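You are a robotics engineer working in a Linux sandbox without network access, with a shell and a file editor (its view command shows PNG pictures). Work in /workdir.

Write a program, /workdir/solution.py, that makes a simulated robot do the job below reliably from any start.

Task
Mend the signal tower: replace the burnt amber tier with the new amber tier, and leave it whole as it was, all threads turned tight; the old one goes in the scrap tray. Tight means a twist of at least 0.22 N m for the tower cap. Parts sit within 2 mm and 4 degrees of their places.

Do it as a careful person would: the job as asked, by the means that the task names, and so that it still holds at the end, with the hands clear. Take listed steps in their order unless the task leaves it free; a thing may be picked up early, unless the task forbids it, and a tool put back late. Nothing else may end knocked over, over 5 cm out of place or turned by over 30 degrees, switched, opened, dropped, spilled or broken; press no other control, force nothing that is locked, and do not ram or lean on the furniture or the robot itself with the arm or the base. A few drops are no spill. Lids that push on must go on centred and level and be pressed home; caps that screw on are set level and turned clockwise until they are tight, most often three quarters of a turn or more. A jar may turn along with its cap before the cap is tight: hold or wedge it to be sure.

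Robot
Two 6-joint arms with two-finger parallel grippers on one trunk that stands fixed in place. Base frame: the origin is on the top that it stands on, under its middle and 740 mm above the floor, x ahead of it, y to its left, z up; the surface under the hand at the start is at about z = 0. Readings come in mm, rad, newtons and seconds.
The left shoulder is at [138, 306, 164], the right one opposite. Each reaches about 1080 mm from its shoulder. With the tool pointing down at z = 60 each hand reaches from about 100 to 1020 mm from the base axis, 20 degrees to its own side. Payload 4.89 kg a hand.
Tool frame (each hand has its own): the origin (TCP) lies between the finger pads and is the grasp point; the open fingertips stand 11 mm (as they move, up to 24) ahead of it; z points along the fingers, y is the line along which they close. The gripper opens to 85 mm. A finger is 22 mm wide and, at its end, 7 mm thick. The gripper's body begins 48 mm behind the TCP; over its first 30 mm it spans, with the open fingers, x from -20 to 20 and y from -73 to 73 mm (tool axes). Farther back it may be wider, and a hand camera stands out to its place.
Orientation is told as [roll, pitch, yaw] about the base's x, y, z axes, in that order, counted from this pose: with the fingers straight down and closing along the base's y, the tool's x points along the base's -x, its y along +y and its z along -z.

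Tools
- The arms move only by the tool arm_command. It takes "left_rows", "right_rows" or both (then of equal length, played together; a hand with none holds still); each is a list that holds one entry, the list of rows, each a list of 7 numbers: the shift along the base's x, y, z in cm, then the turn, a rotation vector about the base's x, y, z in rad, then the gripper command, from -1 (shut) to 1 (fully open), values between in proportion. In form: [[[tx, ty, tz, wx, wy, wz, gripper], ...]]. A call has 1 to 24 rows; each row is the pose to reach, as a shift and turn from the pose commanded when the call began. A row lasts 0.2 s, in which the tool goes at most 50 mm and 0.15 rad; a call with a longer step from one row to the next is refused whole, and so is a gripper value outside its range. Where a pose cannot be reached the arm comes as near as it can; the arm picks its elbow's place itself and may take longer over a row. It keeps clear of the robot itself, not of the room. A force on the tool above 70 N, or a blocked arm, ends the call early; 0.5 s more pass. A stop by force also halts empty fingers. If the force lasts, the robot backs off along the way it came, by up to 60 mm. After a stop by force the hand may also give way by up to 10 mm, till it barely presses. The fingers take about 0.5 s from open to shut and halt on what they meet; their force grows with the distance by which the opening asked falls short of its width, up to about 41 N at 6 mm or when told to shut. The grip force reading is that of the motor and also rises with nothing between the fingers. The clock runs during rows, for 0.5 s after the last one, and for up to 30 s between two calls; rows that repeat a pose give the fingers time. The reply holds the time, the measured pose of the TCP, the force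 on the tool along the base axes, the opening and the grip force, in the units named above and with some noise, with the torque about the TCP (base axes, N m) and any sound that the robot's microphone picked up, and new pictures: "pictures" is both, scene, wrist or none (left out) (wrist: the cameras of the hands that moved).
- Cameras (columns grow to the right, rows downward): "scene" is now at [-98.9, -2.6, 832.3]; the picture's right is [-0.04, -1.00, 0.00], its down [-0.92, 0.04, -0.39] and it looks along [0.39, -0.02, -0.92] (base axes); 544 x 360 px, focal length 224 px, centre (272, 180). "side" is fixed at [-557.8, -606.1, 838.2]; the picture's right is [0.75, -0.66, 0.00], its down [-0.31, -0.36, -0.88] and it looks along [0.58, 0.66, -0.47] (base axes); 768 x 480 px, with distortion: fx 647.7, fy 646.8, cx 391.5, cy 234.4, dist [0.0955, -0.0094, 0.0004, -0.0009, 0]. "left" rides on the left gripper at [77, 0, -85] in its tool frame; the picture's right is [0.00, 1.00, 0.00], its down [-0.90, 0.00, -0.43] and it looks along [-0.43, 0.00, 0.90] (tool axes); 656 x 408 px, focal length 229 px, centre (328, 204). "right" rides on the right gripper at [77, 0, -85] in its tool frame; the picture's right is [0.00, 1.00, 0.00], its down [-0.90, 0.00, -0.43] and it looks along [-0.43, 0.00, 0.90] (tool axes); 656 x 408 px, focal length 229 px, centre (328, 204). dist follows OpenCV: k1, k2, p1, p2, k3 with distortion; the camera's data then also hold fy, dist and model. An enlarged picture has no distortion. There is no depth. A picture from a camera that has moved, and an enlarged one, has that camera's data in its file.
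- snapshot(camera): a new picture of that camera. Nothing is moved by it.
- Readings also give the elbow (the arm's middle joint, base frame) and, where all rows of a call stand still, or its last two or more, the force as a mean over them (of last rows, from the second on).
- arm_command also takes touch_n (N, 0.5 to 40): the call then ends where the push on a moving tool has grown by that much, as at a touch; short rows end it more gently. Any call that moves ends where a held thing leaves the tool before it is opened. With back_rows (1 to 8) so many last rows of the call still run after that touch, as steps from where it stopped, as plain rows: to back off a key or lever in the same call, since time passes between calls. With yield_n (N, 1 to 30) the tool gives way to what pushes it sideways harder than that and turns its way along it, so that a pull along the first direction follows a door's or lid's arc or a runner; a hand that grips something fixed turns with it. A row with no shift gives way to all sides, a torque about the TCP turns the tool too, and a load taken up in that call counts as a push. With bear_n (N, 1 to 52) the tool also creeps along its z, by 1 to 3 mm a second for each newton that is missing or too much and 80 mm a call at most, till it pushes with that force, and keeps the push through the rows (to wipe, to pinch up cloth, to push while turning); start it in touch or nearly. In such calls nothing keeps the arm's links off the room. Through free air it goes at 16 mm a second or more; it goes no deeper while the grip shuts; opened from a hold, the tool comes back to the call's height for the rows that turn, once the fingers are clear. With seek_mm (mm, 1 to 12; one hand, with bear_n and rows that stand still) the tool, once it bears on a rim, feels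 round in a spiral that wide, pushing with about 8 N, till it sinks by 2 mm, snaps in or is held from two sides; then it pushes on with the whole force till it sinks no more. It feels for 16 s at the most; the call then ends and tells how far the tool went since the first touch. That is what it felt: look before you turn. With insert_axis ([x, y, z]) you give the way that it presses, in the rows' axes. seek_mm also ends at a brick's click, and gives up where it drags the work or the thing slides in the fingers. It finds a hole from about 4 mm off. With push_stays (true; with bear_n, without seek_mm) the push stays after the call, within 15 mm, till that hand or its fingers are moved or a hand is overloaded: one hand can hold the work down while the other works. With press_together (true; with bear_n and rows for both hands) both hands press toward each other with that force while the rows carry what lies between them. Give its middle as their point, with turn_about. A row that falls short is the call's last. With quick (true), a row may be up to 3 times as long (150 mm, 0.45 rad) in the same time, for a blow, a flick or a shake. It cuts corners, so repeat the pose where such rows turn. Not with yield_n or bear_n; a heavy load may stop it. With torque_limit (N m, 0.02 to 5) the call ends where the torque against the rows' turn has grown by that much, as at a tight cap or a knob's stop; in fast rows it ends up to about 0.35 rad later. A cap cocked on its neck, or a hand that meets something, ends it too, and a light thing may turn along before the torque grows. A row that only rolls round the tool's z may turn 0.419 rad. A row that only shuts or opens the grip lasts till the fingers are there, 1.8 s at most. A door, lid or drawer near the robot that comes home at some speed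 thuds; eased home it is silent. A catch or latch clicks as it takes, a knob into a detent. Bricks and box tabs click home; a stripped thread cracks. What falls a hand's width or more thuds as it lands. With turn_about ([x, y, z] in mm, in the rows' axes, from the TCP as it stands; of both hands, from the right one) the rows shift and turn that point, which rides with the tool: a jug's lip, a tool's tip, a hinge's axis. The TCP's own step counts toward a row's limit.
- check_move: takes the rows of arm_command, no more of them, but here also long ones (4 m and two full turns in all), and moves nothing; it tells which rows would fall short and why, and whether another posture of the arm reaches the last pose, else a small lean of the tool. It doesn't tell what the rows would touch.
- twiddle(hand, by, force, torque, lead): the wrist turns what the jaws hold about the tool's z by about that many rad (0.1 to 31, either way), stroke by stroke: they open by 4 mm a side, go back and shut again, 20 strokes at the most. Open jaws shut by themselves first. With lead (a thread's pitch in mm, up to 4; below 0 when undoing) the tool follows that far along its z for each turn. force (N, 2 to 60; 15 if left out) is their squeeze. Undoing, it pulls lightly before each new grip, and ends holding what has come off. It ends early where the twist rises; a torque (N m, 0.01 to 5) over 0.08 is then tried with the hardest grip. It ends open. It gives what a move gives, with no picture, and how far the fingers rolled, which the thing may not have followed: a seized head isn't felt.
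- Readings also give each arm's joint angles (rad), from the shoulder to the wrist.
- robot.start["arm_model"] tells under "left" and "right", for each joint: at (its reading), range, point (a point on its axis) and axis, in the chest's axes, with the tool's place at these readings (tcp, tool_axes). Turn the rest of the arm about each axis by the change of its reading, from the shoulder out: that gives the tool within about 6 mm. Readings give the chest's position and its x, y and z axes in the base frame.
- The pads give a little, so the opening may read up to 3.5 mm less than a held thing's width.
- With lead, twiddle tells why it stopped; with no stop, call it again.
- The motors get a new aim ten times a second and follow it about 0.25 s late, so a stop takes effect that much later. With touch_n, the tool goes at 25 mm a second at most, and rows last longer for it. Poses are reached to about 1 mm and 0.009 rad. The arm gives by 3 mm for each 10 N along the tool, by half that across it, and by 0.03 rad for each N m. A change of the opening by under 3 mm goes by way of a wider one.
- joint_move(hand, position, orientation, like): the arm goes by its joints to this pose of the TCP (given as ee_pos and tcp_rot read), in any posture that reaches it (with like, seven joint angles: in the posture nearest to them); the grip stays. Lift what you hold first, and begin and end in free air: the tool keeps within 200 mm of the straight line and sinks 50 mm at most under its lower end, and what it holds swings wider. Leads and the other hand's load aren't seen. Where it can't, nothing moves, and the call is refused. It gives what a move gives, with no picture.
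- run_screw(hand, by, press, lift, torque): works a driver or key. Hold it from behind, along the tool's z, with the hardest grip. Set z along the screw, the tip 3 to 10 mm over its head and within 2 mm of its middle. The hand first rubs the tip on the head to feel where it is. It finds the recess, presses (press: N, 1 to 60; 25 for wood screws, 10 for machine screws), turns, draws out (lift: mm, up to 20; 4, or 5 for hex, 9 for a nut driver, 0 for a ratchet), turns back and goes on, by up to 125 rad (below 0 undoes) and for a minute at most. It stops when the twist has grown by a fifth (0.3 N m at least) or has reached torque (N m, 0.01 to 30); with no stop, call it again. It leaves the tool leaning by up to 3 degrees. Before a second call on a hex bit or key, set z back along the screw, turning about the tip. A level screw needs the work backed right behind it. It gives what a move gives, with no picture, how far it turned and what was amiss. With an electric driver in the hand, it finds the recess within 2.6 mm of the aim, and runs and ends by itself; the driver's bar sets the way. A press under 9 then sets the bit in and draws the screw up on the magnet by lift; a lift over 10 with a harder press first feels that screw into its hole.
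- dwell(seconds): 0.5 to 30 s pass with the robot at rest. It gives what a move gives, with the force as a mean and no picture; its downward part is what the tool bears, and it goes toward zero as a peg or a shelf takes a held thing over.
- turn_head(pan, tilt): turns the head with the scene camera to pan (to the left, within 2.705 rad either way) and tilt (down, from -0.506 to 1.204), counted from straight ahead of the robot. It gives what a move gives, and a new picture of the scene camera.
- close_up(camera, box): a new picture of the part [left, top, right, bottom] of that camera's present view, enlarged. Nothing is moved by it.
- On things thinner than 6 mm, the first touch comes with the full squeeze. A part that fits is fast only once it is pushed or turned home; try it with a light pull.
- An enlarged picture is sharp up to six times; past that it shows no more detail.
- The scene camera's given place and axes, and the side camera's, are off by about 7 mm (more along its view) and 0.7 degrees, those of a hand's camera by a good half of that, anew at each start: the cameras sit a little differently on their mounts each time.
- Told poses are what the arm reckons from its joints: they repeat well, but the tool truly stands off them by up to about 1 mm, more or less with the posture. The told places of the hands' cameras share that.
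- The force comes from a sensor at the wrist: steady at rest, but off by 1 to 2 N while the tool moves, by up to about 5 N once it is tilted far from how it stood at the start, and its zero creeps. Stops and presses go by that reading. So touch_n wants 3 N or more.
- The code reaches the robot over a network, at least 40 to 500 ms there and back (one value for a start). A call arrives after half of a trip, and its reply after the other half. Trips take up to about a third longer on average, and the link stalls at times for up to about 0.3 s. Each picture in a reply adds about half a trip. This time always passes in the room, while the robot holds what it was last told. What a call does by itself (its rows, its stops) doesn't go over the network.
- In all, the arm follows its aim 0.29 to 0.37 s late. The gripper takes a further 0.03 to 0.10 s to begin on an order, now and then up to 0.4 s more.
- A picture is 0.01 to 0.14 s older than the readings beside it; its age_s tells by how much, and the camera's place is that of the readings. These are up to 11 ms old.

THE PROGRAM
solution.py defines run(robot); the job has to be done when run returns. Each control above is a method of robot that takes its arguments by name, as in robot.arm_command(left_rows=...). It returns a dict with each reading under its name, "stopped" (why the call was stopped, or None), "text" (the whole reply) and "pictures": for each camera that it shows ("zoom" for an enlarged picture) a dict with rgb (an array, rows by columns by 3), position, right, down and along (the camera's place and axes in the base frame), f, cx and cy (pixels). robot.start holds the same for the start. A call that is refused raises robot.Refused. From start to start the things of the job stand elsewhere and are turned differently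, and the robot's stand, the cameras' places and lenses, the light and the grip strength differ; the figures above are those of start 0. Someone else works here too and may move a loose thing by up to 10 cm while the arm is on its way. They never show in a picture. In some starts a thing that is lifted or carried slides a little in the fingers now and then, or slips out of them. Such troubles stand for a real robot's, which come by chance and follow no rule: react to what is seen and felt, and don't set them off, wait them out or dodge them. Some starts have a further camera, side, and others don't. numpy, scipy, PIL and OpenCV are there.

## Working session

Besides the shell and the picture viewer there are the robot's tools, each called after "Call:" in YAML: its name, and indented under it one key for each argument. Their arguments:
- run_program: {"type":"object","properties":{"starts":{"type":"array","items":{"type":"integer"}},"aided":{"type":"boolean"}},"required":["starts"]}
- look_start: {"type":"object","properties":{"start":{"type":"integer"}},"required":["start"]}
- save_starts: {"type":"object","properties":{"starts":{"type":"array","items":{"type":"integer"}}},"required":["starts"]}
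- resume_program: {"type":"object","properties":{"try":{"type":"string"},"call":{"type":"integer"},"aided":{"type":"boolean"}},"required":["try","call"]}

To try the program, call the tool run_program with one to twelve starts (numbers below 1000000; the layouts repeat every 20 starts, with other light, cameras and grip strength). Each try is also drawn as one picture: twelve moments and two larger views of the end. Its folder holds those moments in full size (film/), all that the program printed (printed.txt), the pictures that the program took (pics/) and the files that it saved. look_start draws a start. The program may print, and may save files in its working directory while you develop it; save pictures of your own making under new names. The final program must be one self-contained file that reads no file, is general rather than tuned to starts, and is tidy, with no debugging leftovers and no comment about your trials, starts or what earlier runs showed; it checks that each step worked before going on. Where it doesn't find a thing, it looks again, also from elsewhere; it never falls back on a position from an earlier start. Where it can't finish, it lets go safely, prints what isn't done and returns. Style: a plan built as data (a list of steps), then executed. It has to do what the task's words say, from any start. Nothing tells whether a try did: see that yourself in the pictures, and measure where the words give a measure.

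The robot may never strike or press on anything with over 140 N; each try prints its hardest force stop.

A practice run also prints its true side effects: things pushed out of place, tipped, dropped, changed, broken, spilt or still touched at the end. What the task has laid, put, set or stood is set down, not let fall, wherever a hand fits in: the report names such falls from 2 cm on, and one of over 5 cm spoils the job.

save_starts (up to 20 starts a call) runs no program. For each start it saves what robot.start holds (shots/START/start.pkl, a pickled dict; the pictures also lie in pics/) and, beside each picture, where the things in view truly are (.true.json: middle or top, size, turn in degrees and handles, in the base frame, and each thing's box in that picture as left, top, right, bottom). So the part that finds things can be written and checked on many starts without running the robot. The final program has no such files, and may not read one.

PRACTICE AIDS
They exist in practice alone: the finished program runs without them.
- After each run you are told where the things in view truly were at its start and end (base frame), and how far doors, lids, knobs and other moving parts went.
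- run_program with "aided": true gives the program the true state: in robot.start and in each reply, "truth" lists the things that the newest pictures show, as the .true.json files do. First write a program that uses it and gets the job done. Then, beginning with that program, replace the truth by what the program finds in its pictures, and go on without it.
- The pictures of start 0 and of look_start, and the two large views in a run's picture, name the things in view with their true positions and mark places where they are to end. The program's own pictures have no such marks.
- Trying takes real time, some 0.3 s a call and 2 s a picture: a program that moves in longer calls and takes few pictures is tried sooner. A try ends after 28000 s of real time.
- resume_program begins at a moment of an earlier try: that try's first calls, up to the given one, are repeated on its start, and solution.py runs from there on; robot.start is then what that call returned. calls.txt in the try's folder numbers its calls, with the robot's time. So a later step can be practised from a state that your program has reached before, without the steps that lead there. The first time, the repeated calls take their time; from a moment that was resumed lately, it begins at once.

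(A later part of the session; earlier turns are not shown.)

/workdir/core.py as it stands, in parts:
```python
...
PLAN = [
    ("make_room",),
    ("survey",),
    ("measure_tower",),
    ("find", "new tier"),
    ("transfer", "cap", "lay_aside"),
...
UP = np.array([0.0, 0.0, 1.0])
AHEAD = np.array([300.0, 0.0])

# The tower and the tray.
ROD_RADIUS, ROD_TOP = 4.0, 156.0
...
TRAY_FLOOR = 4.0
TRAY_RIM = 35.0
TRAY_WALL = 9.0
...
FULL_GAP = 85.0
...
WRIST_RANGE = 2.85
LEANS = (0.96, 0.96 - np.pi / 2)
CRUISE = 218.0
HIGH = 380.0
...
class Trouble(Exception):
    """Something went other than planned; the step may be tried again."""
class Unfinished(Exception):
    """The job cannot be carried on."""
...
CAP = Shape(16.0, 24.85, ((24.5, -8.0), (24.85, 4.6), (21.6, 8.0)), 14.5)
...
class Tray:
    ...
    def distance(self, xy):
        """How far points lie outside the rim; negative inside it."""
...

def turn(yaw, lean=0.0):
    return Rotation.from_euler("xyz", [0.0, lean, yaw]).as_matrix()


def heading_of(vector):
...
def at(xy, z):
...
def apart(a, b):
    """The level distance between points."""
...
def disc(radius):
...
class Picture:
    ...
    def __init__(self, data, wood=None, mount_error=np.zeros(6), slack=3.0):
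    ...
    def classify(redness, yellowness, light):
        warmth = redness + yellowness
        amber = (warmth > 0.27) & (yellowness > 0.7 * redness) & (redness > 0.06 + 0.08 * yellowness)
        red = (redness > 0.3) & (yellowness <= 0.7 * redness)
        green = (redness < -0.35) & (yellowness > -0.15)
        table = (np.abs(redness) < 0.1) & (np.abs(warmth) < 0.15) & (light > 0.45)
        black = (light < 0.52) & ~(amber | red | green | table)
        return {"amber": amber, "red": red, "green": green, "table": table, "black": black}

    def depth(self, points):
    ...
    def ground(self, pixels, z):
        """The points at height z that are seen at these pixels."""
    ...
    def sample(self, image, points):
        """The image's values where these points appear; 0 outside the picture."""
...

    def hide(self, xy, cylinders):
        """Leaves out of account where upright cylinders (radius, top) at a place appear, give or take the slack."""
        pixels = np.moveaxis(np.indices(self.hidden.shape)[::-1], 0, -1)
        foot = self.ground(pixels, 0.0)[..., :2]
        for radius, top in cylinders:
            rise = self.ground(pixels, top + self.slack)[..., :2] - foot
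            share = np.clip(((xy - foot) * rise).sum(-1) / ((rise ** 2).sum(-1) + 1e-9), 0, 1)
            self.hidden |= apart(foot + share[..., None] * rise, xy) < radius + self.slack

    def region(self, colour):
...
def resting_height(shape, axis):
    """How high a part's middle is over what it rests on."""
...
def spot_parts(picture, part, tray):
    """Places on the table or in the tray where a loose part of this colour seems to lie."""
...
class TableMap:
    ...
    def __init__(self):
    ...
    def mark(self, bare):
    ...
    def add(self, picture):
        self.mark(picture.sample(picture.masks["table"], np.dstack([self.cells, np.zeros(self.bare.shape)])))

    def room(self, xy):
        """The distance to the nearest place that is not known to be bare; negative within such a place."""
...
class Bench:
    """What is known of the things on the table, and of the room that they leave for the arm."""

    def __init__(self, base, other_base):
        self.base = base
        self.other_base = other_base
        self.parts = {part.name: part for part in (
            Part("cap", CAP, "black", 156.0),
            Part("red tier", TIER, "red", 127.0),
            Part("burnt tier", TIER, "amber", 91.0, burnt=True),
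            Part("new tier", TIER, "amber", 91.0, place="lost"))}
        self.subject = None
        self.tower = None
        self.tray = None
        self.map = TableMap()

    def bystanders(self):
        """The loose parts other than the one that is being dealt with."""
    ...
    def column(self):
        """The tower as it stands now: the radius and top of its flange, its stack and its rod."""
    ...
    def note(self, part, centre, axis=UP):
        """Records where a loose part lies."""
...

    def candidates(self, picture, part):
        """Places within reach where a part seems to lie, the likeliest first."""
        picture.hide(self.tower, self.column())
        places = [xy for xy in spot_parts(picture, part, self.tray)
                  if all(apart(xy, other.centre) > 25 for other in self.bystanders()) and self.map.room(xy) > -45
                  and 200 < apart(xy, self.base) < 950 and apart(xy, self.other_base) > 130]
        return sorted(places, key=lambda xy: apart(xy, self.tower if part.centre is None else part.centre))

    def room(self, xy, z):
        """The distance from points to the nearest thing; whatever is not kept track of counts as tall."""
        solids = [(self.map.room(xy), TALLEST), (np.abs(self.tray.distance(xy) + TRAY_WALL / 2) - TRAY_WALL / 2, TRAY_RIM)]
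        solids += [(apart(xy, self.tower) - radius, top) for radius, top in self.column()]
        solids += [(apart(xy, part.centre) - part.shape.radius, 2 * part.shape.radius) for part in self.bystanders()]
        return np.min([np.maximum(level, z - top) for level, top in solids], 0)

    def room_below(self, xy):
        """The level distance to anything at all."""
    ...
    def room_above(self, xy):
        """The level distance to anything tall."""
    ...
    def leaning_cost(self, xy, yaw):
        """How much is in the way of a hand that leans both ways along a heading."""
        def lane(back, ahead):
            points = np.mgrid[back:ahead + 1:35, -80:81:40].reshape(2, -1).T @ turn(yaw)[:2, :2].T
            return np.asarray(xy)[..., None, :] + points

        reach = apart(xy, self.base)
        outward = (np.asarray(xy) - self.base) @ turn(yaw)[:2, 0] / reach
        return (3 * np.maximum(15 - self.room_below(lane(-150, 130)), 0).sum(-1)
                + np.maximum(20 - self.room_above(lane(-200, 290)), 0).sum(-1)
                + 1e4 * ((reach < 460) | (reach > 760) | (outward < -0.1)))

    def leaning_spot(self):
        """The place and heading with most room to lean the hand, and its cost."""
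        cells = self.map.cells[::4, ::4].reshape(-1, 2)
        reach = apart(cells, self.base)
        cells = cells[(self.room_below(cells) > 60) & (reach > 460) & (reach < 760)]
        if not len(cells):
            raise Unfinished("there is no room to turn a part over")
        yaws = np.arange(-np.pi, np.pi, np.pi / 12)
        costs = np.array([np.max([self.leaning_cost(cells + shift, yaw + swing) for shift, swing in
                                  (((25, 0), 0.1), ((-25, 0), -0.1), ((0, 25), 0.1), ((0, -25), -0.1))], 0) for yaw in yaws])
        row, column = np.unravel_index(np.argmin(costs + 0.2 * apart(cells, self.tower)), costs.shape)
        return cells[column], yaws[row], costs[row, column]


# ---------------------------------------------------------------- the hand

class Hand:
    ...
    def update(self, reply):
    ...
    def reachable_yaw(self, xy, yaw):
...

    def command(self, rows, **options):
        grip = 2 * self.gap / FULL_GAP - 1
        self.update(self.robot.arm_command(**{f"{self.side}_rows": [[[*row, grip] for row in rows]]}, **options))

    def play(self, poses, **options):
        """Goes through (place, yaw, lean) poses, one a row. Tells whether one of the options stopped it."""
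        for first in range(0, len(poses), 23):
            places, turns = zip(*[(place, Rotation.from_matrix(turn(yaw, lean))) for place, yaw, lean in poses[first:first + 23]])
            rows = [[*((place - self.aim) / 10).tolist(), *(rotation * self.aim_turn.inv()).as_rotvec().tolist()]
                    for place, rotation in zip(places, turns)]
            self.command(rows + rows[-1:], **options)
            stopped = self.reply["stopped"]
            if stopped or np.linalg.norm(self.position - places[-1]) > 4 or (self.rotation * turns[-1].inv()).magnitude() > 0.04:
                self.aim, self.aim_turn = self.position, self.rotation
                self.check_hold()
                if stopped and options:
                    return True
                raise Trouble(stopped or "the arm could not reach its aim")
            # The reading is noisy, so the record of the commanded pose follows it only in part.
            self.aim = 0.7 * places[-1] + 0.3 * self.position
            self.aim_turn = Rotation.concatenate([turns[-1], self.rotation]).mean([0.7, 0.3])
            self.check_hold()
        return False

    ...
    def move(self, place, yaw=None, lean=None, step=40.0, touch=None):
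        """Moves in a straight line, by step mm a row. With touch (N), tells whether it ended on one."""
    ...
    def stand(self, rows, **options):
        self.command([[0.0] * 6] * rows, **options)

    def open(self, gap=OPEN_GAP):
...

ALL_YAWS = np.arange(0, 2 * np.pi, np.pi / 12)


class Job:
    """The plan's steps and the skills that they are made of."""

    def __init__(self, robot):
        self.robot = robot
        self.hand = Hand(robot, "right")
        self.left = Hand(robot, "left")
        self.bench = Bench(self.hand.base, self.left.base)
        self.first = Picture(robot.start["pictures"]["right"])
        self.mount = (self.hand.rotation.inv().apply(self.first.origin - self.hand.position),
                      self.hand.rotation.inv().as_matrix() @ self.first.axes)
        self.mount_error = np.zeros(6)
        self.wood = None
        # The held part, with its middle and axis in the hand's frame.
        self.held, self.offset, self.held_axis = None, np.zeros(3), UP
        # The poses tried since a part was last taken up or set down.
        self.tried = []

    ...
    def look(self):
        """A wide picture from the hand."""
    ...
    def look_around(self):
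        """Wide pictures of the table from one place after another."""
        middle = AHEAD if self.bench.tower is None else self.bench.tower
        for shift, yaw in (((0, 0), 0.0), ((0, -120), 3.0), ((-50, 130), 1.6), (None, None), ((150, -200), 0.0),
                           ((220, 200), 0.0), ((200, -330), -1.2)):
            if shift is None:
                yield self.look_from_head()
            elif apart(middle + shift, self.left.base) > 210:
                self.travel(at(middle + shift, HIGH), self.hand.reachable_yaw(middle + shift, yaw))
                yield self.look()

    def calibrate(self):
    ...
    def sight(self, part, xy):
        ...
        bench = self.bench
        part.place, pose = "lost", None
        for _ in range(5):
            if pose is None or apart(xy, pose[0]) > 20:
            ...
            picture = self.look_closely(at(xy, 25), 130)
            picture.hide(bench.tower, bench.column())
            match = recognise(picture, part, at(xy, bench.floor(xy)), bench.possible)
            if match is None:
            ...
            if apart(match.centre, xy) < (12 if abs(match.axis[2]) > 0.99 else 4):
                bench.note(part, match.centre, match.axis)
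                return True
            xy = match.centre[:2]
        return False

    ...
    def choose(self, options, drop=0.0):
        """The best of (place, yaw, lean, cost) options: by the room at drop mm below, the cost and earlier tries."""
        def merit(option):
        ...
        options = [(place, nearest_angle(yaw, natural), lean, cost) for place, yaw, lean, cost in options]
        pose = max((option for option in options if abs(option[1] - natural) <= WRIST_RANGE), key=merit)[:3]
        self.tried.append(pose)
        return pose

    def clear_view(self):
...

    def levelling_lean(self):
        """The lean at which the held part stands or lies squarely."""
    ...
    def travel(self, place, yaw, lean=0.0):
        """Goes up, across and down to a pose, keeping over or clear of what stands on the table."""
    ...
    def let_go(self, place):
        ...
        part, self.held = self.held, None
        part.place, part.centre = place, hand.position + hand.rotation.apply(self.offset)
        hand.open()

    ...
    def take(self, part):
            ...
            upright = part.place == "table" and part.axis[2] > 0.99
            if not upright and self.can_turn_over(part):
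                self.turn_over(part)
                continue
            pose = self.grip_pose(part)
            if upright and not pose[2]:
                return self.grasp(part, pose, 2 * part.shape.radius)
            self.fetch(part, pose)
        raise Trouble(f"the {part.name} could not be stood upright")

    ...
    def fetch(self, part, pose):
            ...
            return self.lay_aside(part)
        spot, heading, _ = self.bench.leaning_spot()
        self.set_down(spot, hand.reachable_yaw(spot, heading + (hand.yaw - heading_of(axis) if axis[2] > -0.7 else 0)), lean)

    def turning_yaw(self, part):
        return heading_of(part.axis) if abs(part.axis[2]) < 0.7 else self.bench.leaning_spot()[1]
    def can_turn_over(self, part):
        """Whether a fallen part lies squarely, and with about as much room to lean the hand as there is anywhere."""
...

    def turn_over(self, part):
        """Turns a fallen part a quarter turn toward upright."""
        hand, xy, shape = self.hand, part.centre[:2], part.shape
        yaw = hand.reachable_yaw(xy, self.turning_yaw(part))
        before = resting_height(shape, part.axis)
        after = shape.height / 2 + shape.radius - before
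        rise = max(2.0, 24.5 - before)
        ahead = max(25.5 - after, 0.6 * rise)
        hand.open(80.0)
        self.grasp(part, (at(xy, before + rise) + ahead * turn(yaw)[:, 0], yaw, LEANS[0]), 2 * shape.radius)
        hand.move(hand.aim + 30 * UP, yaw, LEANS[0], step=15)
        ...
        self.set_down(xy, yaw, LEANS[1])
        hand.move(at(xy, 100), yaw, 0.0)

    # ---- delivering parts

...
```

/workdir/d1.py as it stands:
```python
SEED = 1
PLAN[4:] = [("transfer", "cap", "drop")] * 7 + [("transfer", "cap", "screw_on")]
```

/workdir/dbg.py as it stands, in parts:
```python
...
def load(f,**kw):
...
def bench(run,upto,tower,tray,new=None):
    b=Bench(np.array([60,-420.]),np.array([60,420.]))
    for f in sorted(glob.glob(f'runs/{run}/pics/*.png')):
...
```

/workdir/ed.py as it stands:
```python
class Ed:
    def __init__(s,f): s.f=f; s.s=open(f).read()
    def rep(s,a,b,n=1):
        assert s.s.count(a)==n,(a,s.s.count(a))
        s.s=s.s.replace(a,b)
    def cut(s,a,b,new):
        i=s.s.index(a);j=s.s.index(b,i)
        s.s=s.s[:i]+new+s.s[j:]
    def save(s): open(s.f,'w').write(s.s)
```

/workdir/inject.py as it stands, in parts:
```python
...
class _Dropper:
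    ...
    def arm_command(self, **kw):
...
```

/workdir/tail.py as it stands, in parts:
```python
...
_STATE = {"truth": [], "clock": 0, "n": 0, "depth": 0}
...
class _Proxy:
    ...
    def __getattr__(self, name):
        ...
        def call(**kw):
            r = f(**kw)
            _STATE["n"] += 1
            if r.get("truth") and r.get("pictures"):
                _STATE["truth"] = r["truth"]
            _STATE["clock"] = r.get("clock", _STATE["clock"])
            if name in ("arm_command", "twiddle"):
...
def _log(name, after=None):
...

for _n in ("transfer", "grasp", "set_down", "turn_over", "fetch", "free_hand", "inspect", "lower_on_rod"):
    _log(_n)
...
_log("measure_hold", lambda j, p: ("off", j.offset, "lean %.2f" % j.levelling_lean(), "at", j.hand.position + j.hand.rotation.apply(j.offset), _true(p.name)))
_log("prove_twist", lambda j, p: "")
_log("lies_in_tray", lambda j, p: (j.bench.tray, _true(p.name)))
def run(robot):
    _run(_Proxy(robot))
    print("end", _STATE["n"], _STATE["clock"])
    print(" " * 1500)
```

```bash
cd /workdir && python3 - <<'E'
from ed import Ed
e=Ed('core.py')
e.rep('''    def hide(self, xy, cylinders):
        """Leaves out of account where upright cylinders (radius, top) at a place appear, give or take the slack."""
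        pixels = np.moveaxis(np.indices(self.hidden.shape)[::-1], 0, -1)
        foot = self.ground(pixels, 0.0)[..., :2]
        for radius, top in cylinders:
            rise = self.ground(pixels, top + self.slack)[..., :2] - foot
            share = np.clip(((xy - foot) * rise).sum(-1) / ((rise ** 2).sum(-1) + 1e-9), 0, 1)
            self.hidden |= apart(foot + share[..., None] * rise, xy) < radius + self.slack
''','''    def plane(self, z):
        """For every pixel, the place that it shows at height z."""
        return self.ground(np.moveaxis(np.indices(self.hidden.shape)[::-1], 0, -1), z)[..., :2]

    def hide(self, xy, radius, top):
        """Leaves out of account where an upright cylinder appears, give or take the slack."""
        foot = self.plane(0.0)
        rise = self.plane(top + self.slack) - foot
        share = np.clip(((xy - foot) * rise).sum(-1) / ((rise ** 2).sum(-1) + 1e-9), 0, 1)
        self.hidden |= apart(foot + share[..., None] * rise, xy) < radius + self.slack
''')
e.rep('''        self.mark(picture.sample(picture.masks["table"], np.dstack([self.cells, np.zeros(self.bare.shape)])))
''','''        seen = picture.sample(picture.masks["table"], np.dstack([self.cells, np.zeros(self.bare.shape)]))
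        self.mark(cv2.morphologyEx(seen.astype(np.uint8), cv2.MORPH_OPEN, disc(2)) > 0)
''')
e.cut('''    def candidates(self, picture, part):''','''    def room(self, xy, z):''','''    def hide_known(self, picture):
        """Hides in a picture the tower, the other loose parts and the tray's dark walls."""
        for radius, top in self.column():
            picture.hide(self.tower, radius, top)
        for part in self.bystanders():
            picture.hide(part.centre[:2], part.shape.radius, 2 * part.centre[2])
        rim, floor = (self.tray.distance(picture.plane(z)) for z in (TRAY_RIM, TRAY_FLOOR))
        walls = (np.minimum(rim, floor + TRAY_WALL) < picture.slack + 3) & (np.maximum(rim, floor) > -2 * TRAY_WALL - picture.slack)
        picture.hidden |= walls & picture.masks["black"]

    def candidates(self, picture, part):
        """Places within reach where a part seems to lie, the likeliest first."""
        self.hide_known(picture)
        places = [xy for xy in spot_parts(picture, part, self.tray) if self.map.room(xy) > -45 and 200 < apart(xy, self.base) < 950]
        return sorted(places, key=lambda xy: apart(xy, self.tower if part.centre is None else part.centre))

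''')
e.rep('''    def __init__(self, base, other_base):
        self.base = base
        self.other_base = other_base
''','''    def __init__(self, base):
        self.base = base
''')
e.rep("Bench(self.hand.base, self.left.base)","Bench(self.hand.base)")
e.rep("- part.shape.radius, 2 * part.shape.radius) for part in self.bystanders()]","- part.shape.radius, 2 * part.centre[2]) for part in self.bystanders()]")
e.cut('''        reach = apart(xy, self.base)
        outward =''','''# ---------------------------------------------------------------- the hand''','''        return (3 * np.maximum(15 - self.room_below(lane(-150, 130)), 0).sum(-1)
                + np.maximum(20 - self.room_above(lane(-200, 290)), 0).sum(-1))

    def leaning_spots(self):
        """Places and headings at which the hand has room to lean, with their costs, the best first."""
        cells = self.map.cells[::6, ::6].reshape(-1, 2)
        cells = cells[(self.room_below(cells) > 60) & (apart(cells, self.base) > 460)]
        spots = []
        for yaw in ALL_YAWS:
            wrists = apart(cells + 225 * turn(yaw)[:2, 0], self.base)
            places = cells[(wrists < 770) & (wrists > apart(cells, self.base))]
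            costs = np.max([self.leaning_cost(places + shift, yaw + swing) for shift, swing in
                            (((25, 0), 0.1), ((-25, 0), -0.1), ((0, 25), 0.1), ((0, -25), -0.1))], 0)
            spots += [(place, yaw, cost) for place, cost in zip(places, costs)]
        return sorted(spots, key=lambda spot: spot[2] + 0.2 * apart(spot[0], self.tower))


''')
e.rep('''ALL_YAWS = np.arange(0, 2 * np.pi, np.pi / 12)


class Job:''','''class Job:''')
e.rep('''AHEAD = np.array([300.0, 0.0])
''','''AHEAD = np.array([300.0, 0.0])
ALL_YAWS = np.arange(0, 2 * np.pi, np.pi / 12)
''')
e.cut('''    def command(self, rows, **options):''','''            stopped = self.reply["stopped"]
''','''    def rows(self, poses):
        """The rows that lead through (place, yaw, lean) poses."""
        return [[*((place - self.aim) / 10).tolist(), *(orientation(yaw, lean) * self.aim_turn.inv()).as_rotvec().tolist()]
                for place, yaw, lean in poses]

    def order(self, rows):
        return {f"{self.side}_rows": [[[*row, 2 * self.gap / FULL_GAP - 1] for row in rows]]}

    def can_reach(self, *poses):
        """Whether the arm could go to the first of some poses from above, and on through the others."""
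        place, yaw, lean = poses[0]
        over = at(place, max(place[2], CRUISE))
        path = [(at(self.aim, max(self.aim[2], over[2])), (self.yaw + yaw) / 2, 0.0), (over, yaw, 0.0), (over, yaw, lean), *poses]
        return "fall short" not in self.robot.check_move(**self.order(self.rows(path)))["text"]

    def play(self, poses, **options):
        """Goes through poses, one a row. Tells whether one of the options stopped it."""
        for first in range(0, len(poses), 23):
            chunk = poses[first:first + 23]
            self.update(self.robot.arm_command(**self.order(self.rows(chunk + chunk[-1:])), **options))
            place, rotation = chunk[-1][0], orientation(*chunk[-1][1:])
''')
e.rep("np.linalg.norm(self.position - places[-1]) > 4 or (self.rotation * turns[-1].inv()).magnitude() > 0.04","np.linalg.norm(self.position - place) > 4 or (self.rotation * rotation.inv()).magnitude() > 0.04")
e.rep("0.7 * places[-1] +","0.7 * place +")
e.rep("[turns[-1], self.rotation]","[rotation, self.rotation]")
e.rep("        self.command([[0.0] * 6] * rows, **options)\n","        self.update(self.robot.arm_command(**self.order([[0.0] * 6] * rows), **options))\n")
e.rep('''def turn(yaw, lean=0.0):
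    return Rotation.from_euler("xyz", [0.0, lean, yaw]).as_matrix()
''','''def orientation(yaw, lean):
    return Rotation.from_euler("xyz", [0.0, lean, yaw])


def turn(yaw, lean=0.0):
    return orientation(yaw, lean).as_matrix()
''')
e.rep('''            elif apart(middle + shift, self.left.base) > 210:
                self.travel(at(middle + shift, HIGH), self.hand.reachable_yaw(middle + shift, yaw))
                yield self.look()
''','''                continue
            pose = (at(middle + shift, HIGH), self.hand.reachable_yaw(middle + shift, yaw), 0.0)
            if self.hand.can_reach(pose):
                self.travel(*pose)
                yield self.look()
''')
e.rep("((220, 200), 0.0), ((200, -330), -1.2)):","((150, 100), 0.0), ((300, -330), -1.2)):")
e.rep('''        part.place, pose = "lost", None
''','''        known = part.axis if part.place == "table" else np.zeros(3)
        part.place, pose = "lost", None
''')
e.rep('''            picture.hide(bench.tower, bench.column())
''','''            bench.hide_known(picture)
''')
e.rep('''                bench.note(part, match.centre, match.axis)
''','''                # A cap on its edge looks much the same from both faces, so there the way it was put down counts.
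                mirrored = part.shape is CAP and known[:2] @ match.axis[:2] < -0.8
                bench.note(part, match.centre, -match.axis if mirrored else match.axis)
''')
e.rep('''        part.place, part.centre = place, hand.position + hand.rotation.apply(self.offset)
''','''        part.place, part.axis = place, hand.rotation.apply(self.held_axis)
        part.centre = hand.position + hand.rotation.apply(self.offset)
''')
e.rep('''        pose = max((option for option in options if abs(option[1] - natural) <= WRIST_RANGE), key=merit)[:3]
        self.tried.append(pose)
        return pose
''','''        for *pose, _ in sorted((option for option in options if abs(option[1] - natural) <= WRIST_RANGE), key=merit)[:-61:-1]:
            if self.hand.can_reach(pose):
                self.tried.append(pose)
                return pose
        self.tried.append(options[0][:3])
        raise Trouble("the place is out of the arm's reach")
''')
e.rep('''"""The best of (place, yaw, lean, cost) options: by the room at drop mm below, the cost and earlier tries."""''','''"""The best (place, yaw, lean, cost) option within reach: by the room drop mm below it, its cost and earlier tries."""''')
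e.rep('''            if not upright and self.can_turn_over(part):
                self.turn_over(part)
                continue
''','''            if not upright and self.turn_over(part):
                continue
''')
e.rep("spot, heading, _ = self.bench.leaning_spot()","spot, heading, _ = self.leaning_spot()")
e.cut('''    def turning_yaw(self, part):''','''        before = resting_height(shape, part.axis)''','''    def turn_over(self, part):
        """Turns a fallen part a quarter turn toward upright, if it lies squarely and the hand has room. Tells whether it did."""
        hand, xy, shape = self.hand, part.centre[:2], part.shape
        if part.place != "table" or 0.15 < abs(part.axis[2]) < 0.99:
            return False
        _, heading, least_cost = self.leaning_spot()
        yaw = hand.reachable_yaw(xy, heading_of(part.axis) if abs(part.axis[2]) < 0.7 else heading)
        if self.bench.leaning_cost(xy, yaw) > least_cost + 150 or not self.can_lean(xy, yaw):
            return False
''')
e.rep('''        hand.move(at(xy, 100), yaw, 0.0)
''','''        hand.move(at(xy, 100), yaw, 0.0)
        return True
''')
e.rep('''    def levelling_lean(self):''','''    def can_lean(self, xy, yaw):
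        return self.hand.can_reach(*[(at(xy, z), yaw, lean) for z, lean in ((25, LEANS[0]), (55, 0.2), (25, LEANS[1]))])

    def leaning_spot(self):
        """The roomiest place and heading at which a part can be turned over, and its cost."""
        for xy, yaw, cost in self.bench.leaning_spots()[:120:3]:
            if self.can_lean(xy, self.hand.reachable_yaw(xy, yaw)):
                return xy, yaw, cost
        raise Unfinished("there is no room to turn a part over")

    def levelling_lean(self):''')
e.save()
e=Ed('dbg.py');e.rep(",np.array([60,420.]))",")");e.save()
E
python3 - <<'E'
from dbg import *
import time
for run,T,N in (('015_start0',(275,150),(205,266)),('015_start3',(225,50),(299,138)),('015_start16',(325,50),(261,139))):
    b=bench(run,30,T,np.array(T)+[5,-250],N);c=b.parts['cap'];c.place='lost';b.subject=c
    out=[]
    for f in sorted(glob.glob(f'runs/{run}/pics/*_right.png')+glob.glob(f'runs/{run}/pics/*_scene.png'))[4:40]:
        p=load(f,slack=30. if 'scene' in f else 3.)
        t0=time.time();r=b.candidates(p,c)
        out.append((f.split('/')[-1][:5],[np.round(x).astype(int).tolist() for x in r]))
    print(run,out,time.time()-t0)
    t0=time.time();s=b.leaning_spots();print(s[:3],len(s),time.time()-t0)
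E
```

```text
015_start0 [('023_r', []), ('044_r', [[208, 215]]), ('050_r', [[219, 220]]), ('068_r', [[277, 74]]), ('075_r', [[273, 76]]), ('096_r', [[2, 72]]), ('104_r', []), ('112_r', [[-8, 66]]), ('124_r', []), ('131_r', [[-6, 66]]), ('159_r', []), ('167_r', [[-9, 66]]), ('174_r', []), ('182_r', [[-8, 67]]), ('190_r', []), ('198_r', [[-9, 66]]), ('203_r', []), ('211_r', [[-8, 66]]), ('218_r', []), ('222_r', [[-7, 66]]), ('234_r', []), ('235_s', [[-20, 94]]), ('242_r', []), ('252_r', []), ('255_r', [[-7, 66]]), ('265_r', []), ('266_s', [[-19, 93]]), ('274_r', [])] 0.23816919326782227
[(array([ 490., -210.]), np.float64(1.0471975511965976), np.float64(4.015501022338867)), (array([ 490., -240.]), np.float64(1.0471975511965976), np.float64(0.0)), (array([ 520., -240.]), np.float64(2.0943951023931953), np.float64(5.0))] 1511 0.12783002853393555
015_start3 [('024_r', []), ('046_r', [[205, 234]]), ('053_r', [[204, 236]]), ('072_r', [[228, -210], [256, -211]]), ('079_r', []), ('082_r', []), ('089_r', []), ('090_s', []), ('099_r', []), ('107_r', []), ('110_r', []), ('118_r', []), ('121_r', []), ('139_r', []), ('143_r', []), ('161_r', []), ('162_s', []), ('171_r', []), ('174_r', []), ('177_r', []), ('185_r', []), ('188_r', []), ('200_r', []), ('204_r', []), ('216_r', []), ('217_s', []), ('224_r', []), ('232_r', []), ('235_r', []), ('238_r', []), ('244_r', []), ('248_r', []), ('250_r', []), ('251_s', []), ('259_r', []), ('267_r', [])] 0.24443960189819336
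[(array([ 490., -240.]), np.float64(4.974188368183839), np.float64(5.0)), (array([100., 210.]), np.float64(0.2617993877991494), np.float64(45.0)), (array([ 520., -330.]), np.float64(1.308996938995747), np.float64(0.0))] 1789 0.13709378242492676
015_start16 [('023_r', []), ('045_r', []), ('052_r', [[550, -44]]), ('073_r', [[349, 185]]), ('079_r', [[351, 186]]), ('098_r', []), ('104_r', [[333, 101]]), ('168_r', [[326, 131], [302, -242]]), ('174_r', [[323, 130]]), ('294_r', []), ('300_r', [[379, -29]]), ('379_r', [[336, 168]]), ('385_r', [[336, 169]]), ('401_r', [[253, 63], [354, -238]]), ('408_r', [[253, 65]])] 0.26095032691955566
[(array([ 520., -210.]), np.float64(4.974188368183839), np.float64(5.528007009008817)), (array([ 550., -210.]), np.float64(4.974188368183839), np.float64(2.0154991149902344)), (array([ 550., -240.]), np.float64(4.974188368183839), np.float64(0.0))] 1787 0.13513803482055664
```

```bash
cd /workdir && python3 - <<'E'
from ed import Ed
e=Ed('core.py')
e.rep('''        return {"amber": amber, "red": red, "green": green, "table": table, "black": black}
''','''        return {"amber": amber, "red": red, "green": green, "table": table, "black": black, "dusky": black & (light > 0.44)}
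''')
e.rep('''        walls = (np.minimum(rim, floor + TRAY_WALL) < picture.slack + 3) & (np.maximum(rim, floor) > -2 * TRAY_WALL - picture.slack)
        picture.hidden |= walls & picture.masks["black"]
''','''        tray = np.minimum(rim, floor + TRAY_WALL) < picture.slack + 3
        walls = np.maximum(rim, floor) > -2 * TRAY_WALL - picture.slack
        picture.hidden |= tray & (picture.masks["dusky"] | walls & picture.masks["black"])
''')
e.rep("the other loose parts and the tray's dark walls","the other loose parts and the dark areas of the tray")
e.save()
e=Ed('tail.py')
e.rep('''"turn_over", "fetch"''','''"fetch"''')
e.rep('''_log("prove_twist"''','''_log("turn_over", lambda j, p: "")
_log("prove_twist"''')
e.rep('''            _STATE["n"] += 1
''','''            _STATE["n"] += 1
            if name == "check_move" and "fall short" in r["text"]:
                _STATE["short"] = _STATE.get("short", 0) + 1
''')
e.rep('''print("end", _STATE["n"], _STATE["clock"])''','''print("end", _STATE["n"], _STATE["clock"], "short", _STATE.get("short", 0))''')
e.rep('''print(" " * 1500)''','''print(" " * 2500 + ".")''')
e.save()
E
cat > d2.py <<'E'
SEED = 2
PLAN[4:] = ([("transfer", "cap", "lay_aside")] + [("transfer", "red tier", "drop")] * 4 + [("transfer", "red tier", "lay_aside")]
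            + [("transfer", "burnt tier", "drop")] * 2 + [("transfer", "burnt tier", "scrap")] + [("transfer", "new tier", "drop")] * 2 + PLAN[7:])
E
cat core.py tail.py scen.py d2.py > solution.py && python3 -c "import solution"
```

```text
(no output)
```

Call:
run_program:
  starts: [0,14,2,12]
  aided: true

```text
start 0: the program ran to its end; ended at 285 s after 128 calls; force stops 0; side effects: none; picture: runs/017_start0/film.png
truly, at the start (base frame, mm): green tier middle [275.0, 150.0, 55.0], turned -90.0 degrees; new amber tier middle [205.0, 266.0, 21.0], turned -96.0 degrees; red tier middle [275.0, 150.0, 127.0], turned -90.0 degrees; tower cap middle [275.0, 150.0, 156.0], turned -90.0 degrees; burnt amber tier middle [275.0, 150.0, 91.0], turned -90.0 degrees; scrap tray top [280.0, -100.0, 4.0], turned -90.0 degrees; parts bin middle [600.0, 740.0, 63.0], turned -92.0 degrees; leaflet middle [451.0, 282.0, 133.0], turned -98.0 degrees; scrap tray middle [280.0, -100.0, 18.0], turned -90.0 degrees
truly, at the end (base frame, mm): green tier middle [275.0, 150.0, 55.0], turned -90.0 degrees; new amber tier middle [205.0, 266.0, 21.0], turned -96.0 degrees; red tier middle [318.0, 121.0, 27.0], turned -32.0 degrees; tower cap middle [425.0, -20.0, 8.0], turned 120.0 degrees; burnt amber tier middle [275.0, 150.0, 91.0], turned -90.0 degrees; scrap tray top [280.0, -100.0, 4.0], turned -90.0 degrees; leaflet middle [453.0, 282.0, 133.0], turned -97.0 degrees; scrap tray middle [280.0, -100.0, 18.0], turned -90.0 degrees
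                                                                                                                                                                                                                                                                                                                                                                                                                                                                                                                                                                                                                                                                                                                                                                                                                                                                                                                                                                                                                                                                                                                                                                                                                                                                                                                                                                                                                                                                                                                                                                                                                                                                                                                                                                                                                                                                                                                                                                                                                                                                                                                                                                                                                                                                                                                                                                                                                                                                                                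                                                                                                  .

start 14: the program ran to its end; ended at 660 s after 396 calls; force stops 0; side effects: none; picture: runs/017_start14/film.png
truly, at the start (base frame, mm): green tier middle [325.0, -50.0, 55.0], turned -90.0 degrees; new amber tier middle [209.0, -6.0, 21.0], turned 15.0 degrees; red tier middle [325.0, -50.0, 127.0], turned -90.0 degrees; tower cap middle [325.0, -50.0, 156.0], turned -90.0 degrees; burnt amber tier middle [325.0, -50.0, 91.0], turned -90.0 degrees; scrap tray top [330.0, -300.0, 4.0], turned -90.0 degrees; leaflet middle [571.0, 139.0, 133.0], turned -97.0 degrees; scrap tray middle [330.0, -300.0, 18.0], turned -90.0 degrees
truly, at the end (base frame, mm): green tier middle [325.0, -50.0, 55.0], turned -90.0 degrees; new amber tier middle [209.0, -6.0, 21.0], turned 15.0 degrees; red tier middle [34.0, -234.0, 25.0], turned 25.0 degrees; tower cap middle [325.0, 85.0, 8.0], turned 105.0 degrees; burnt amber tier middle [326.0, -50.0, 91.0], turned -90.0 degrees; scrap tray top [330.0, -303.0, 4.0], turned -92.0 degrees; leaflet middle [571.0, 139.0, 133.0], turned -97.0 degrees
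                                                                                                                                                                                                                                                                                                                                                                                                                                                                                                                                                                                                                                                                                                                                                                                                                                                                                                                                                                                                                                                                                                                                                                                                                                                                                                                                                                                                                                                                                                                                                                                                                                                                                                                                                                                                                                                                                                                                                                                                                                                                                                                                                                                                                                                                                                                                                                                                                                                                                                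                                                                                                  .

start 2: the program ran to its end; ended at 1942 s after 857 calls; force stops 1, the hardest at 70 N; side effects: st burnt was dropped, not set down; picture: runs/017_start2/film.png
truly, at the start (base frame, mm): green tier middle [225.0, 0.0, 55.0], turned -90.0 degrees; new amber tier middle [236.0, 89.0, 21.0], turned -57.0 degrees; red tier middle [225.0, 0.0, 127.0], turned -90.0 degrees; tower cap middle [225.0, 0.0, 156.0], turned -90.0 degrees; burnt amber tier middle [225.0, 0.0, 91.0], turned -90.0 degrees; scrap tray top [230.0, -250.0, 4.0], turned -90.0 degrees; leaflet middle [501.0, 150.0, 133.0], turned -81.0 degrees
truly, at the end (base frame, mm): green tier middle [225.0, 0.0, 55.0], turned -90.0 degrees; new amber tier middle [230.0, -250.0, 25.0], turned -105.0 degrees; red tier middle [348.0, 75.0, 21.0], turned -62.0 degrees; tower cap middle [335.0, -80.0, 8.0], turned 120.0 degrees; burnt amber tier middle [393.0, 36.0, 25.0], turned 125.0 degrees; scrap tray top [230.0, -250.0, 4.0], turned -90.0 degrees
                                                                                                                                                                                                                                                                                                                                                                                                                                                                                                                                                                                                                                                                                                                                                                                                                                                                                                                                                                                                                                                                                                                                                                                                                                                                                   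                                                                                                                                                                                                                                                                                                                                                                                                                                                                                                                                                                                                                                                                                                                                                                                                                                                                                                                                                                                                                                                                                                                                                                                                                                                                                                               .

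start 12: the program ran to its end; ended at 441 s after 229 calls; force stops 0; side effects: st red on the floor; picture: runs/017_start12/film.png
truly, at the start (base frame, mm): green tier middle [275.0, 0.0, 55.0], turned -90.0 degrees; new amber tier middle [352.0, -116.0, 21.0], turned -105.0 degrees; red tier middle [275.0, 0.0, 127.0], turned -90.0 degrees; tower cap middle [275.0, 0.0, 156.0], turned -90.0 degrees; burnt amber tier middle [275.0, 0.0, 91.0], turned -90.0 degrees; scrap tray top [280.0, -250.0, 4.0], turned -90.0 degrees; leaflet middle [557.0, 189.0, 133.0], turned -77.0 degrees
truly, at the end (base frame, mm): green tier middle [275.0, 0.0, 55.0], turned -90.0 degrees; new amber tier middle [352.0, -116.0, 21.0], turned -105.0 degrees; red tier middle [-497.0, 980.0, -715.0], turned -91.0 degrees; tower cap middle [346.0, 116.0, 8.0], turned -164.0 degrees; burnt amber tier middle [275.0, 0.0, 91.0], turned -90.0 degrees; scrap tray top [280.0, -250.0, 4.0], turned -90.0 degrees
                                                                                                                                                                                                                                                                                                                                                                                                                                                                                                                                                                                                                                                                                                                                                                                                                                                                                                                                                                                                                                                                                                                                                                                                                                                                                                                                                                                                                    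                                                                                                                                                                                                                                                                                                                                                                                                                                                                                                                                                                                                                                                                                                                                                                                                                                                                                                                                                                                                                                                                                                                                                                              .
```

```bash
cd /workdir && ls runs | tail -30 && cat pq.sh pl.sh && wc -l core.py tail.py scen.py d1.py d2.py inject.py
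```

```text
011_start0
011_start13
011_start15
011_start18
011_start2
011_start3
011_start5
011_start6
011_start7
011_start8
012_start10
012_start11
012_start12
012_start14
012_start16
012_start17
012_start19
012_start9
013_start19
014_start4
014_start9
015_start0
015_start14
015_start16
015_start3
016_start0
017_start0
017_start12
017_start14
017_start2
#!/bin/bash
./pl.sh $1 400 | grep -v -E "free_hand *$|TOUCH|transfer .* drop|lower_on_rod|measure_hold|set_down|twiddle|^ *$" | sed -e 's/  */ /g' -e 's/\[ /[/g' -e 's/right hand out of reach, approached as far as the arm can//' | cut -c1-${2:-170}
#!/bin/bash
# show a run's log compactly
sed -e 's/right joints allow a turn about the tool.s z of: \[[^]]*\]//' -e 's/left joints allow a turn about the tool.s z of: \[[^]]*\]//' -e 's/stopped in row \([0-9]*\) (right hand): the force on the tool changed by as much.*/TOUCH row \1/' -e 's/array(//g' runs/$1/printed.txt -e 's/stops so far: [0-9]*, the hardest at [0-9]* N//' -e 's/np.float64//' | grep -v 'gap [0-9.]* *$' | cut -c1-${2:-250}
 1339 core.py
   88 tail.py
   33 scen.py
    2 d1.py
    3 d2.py
   61 inject.py
 1526 total
```

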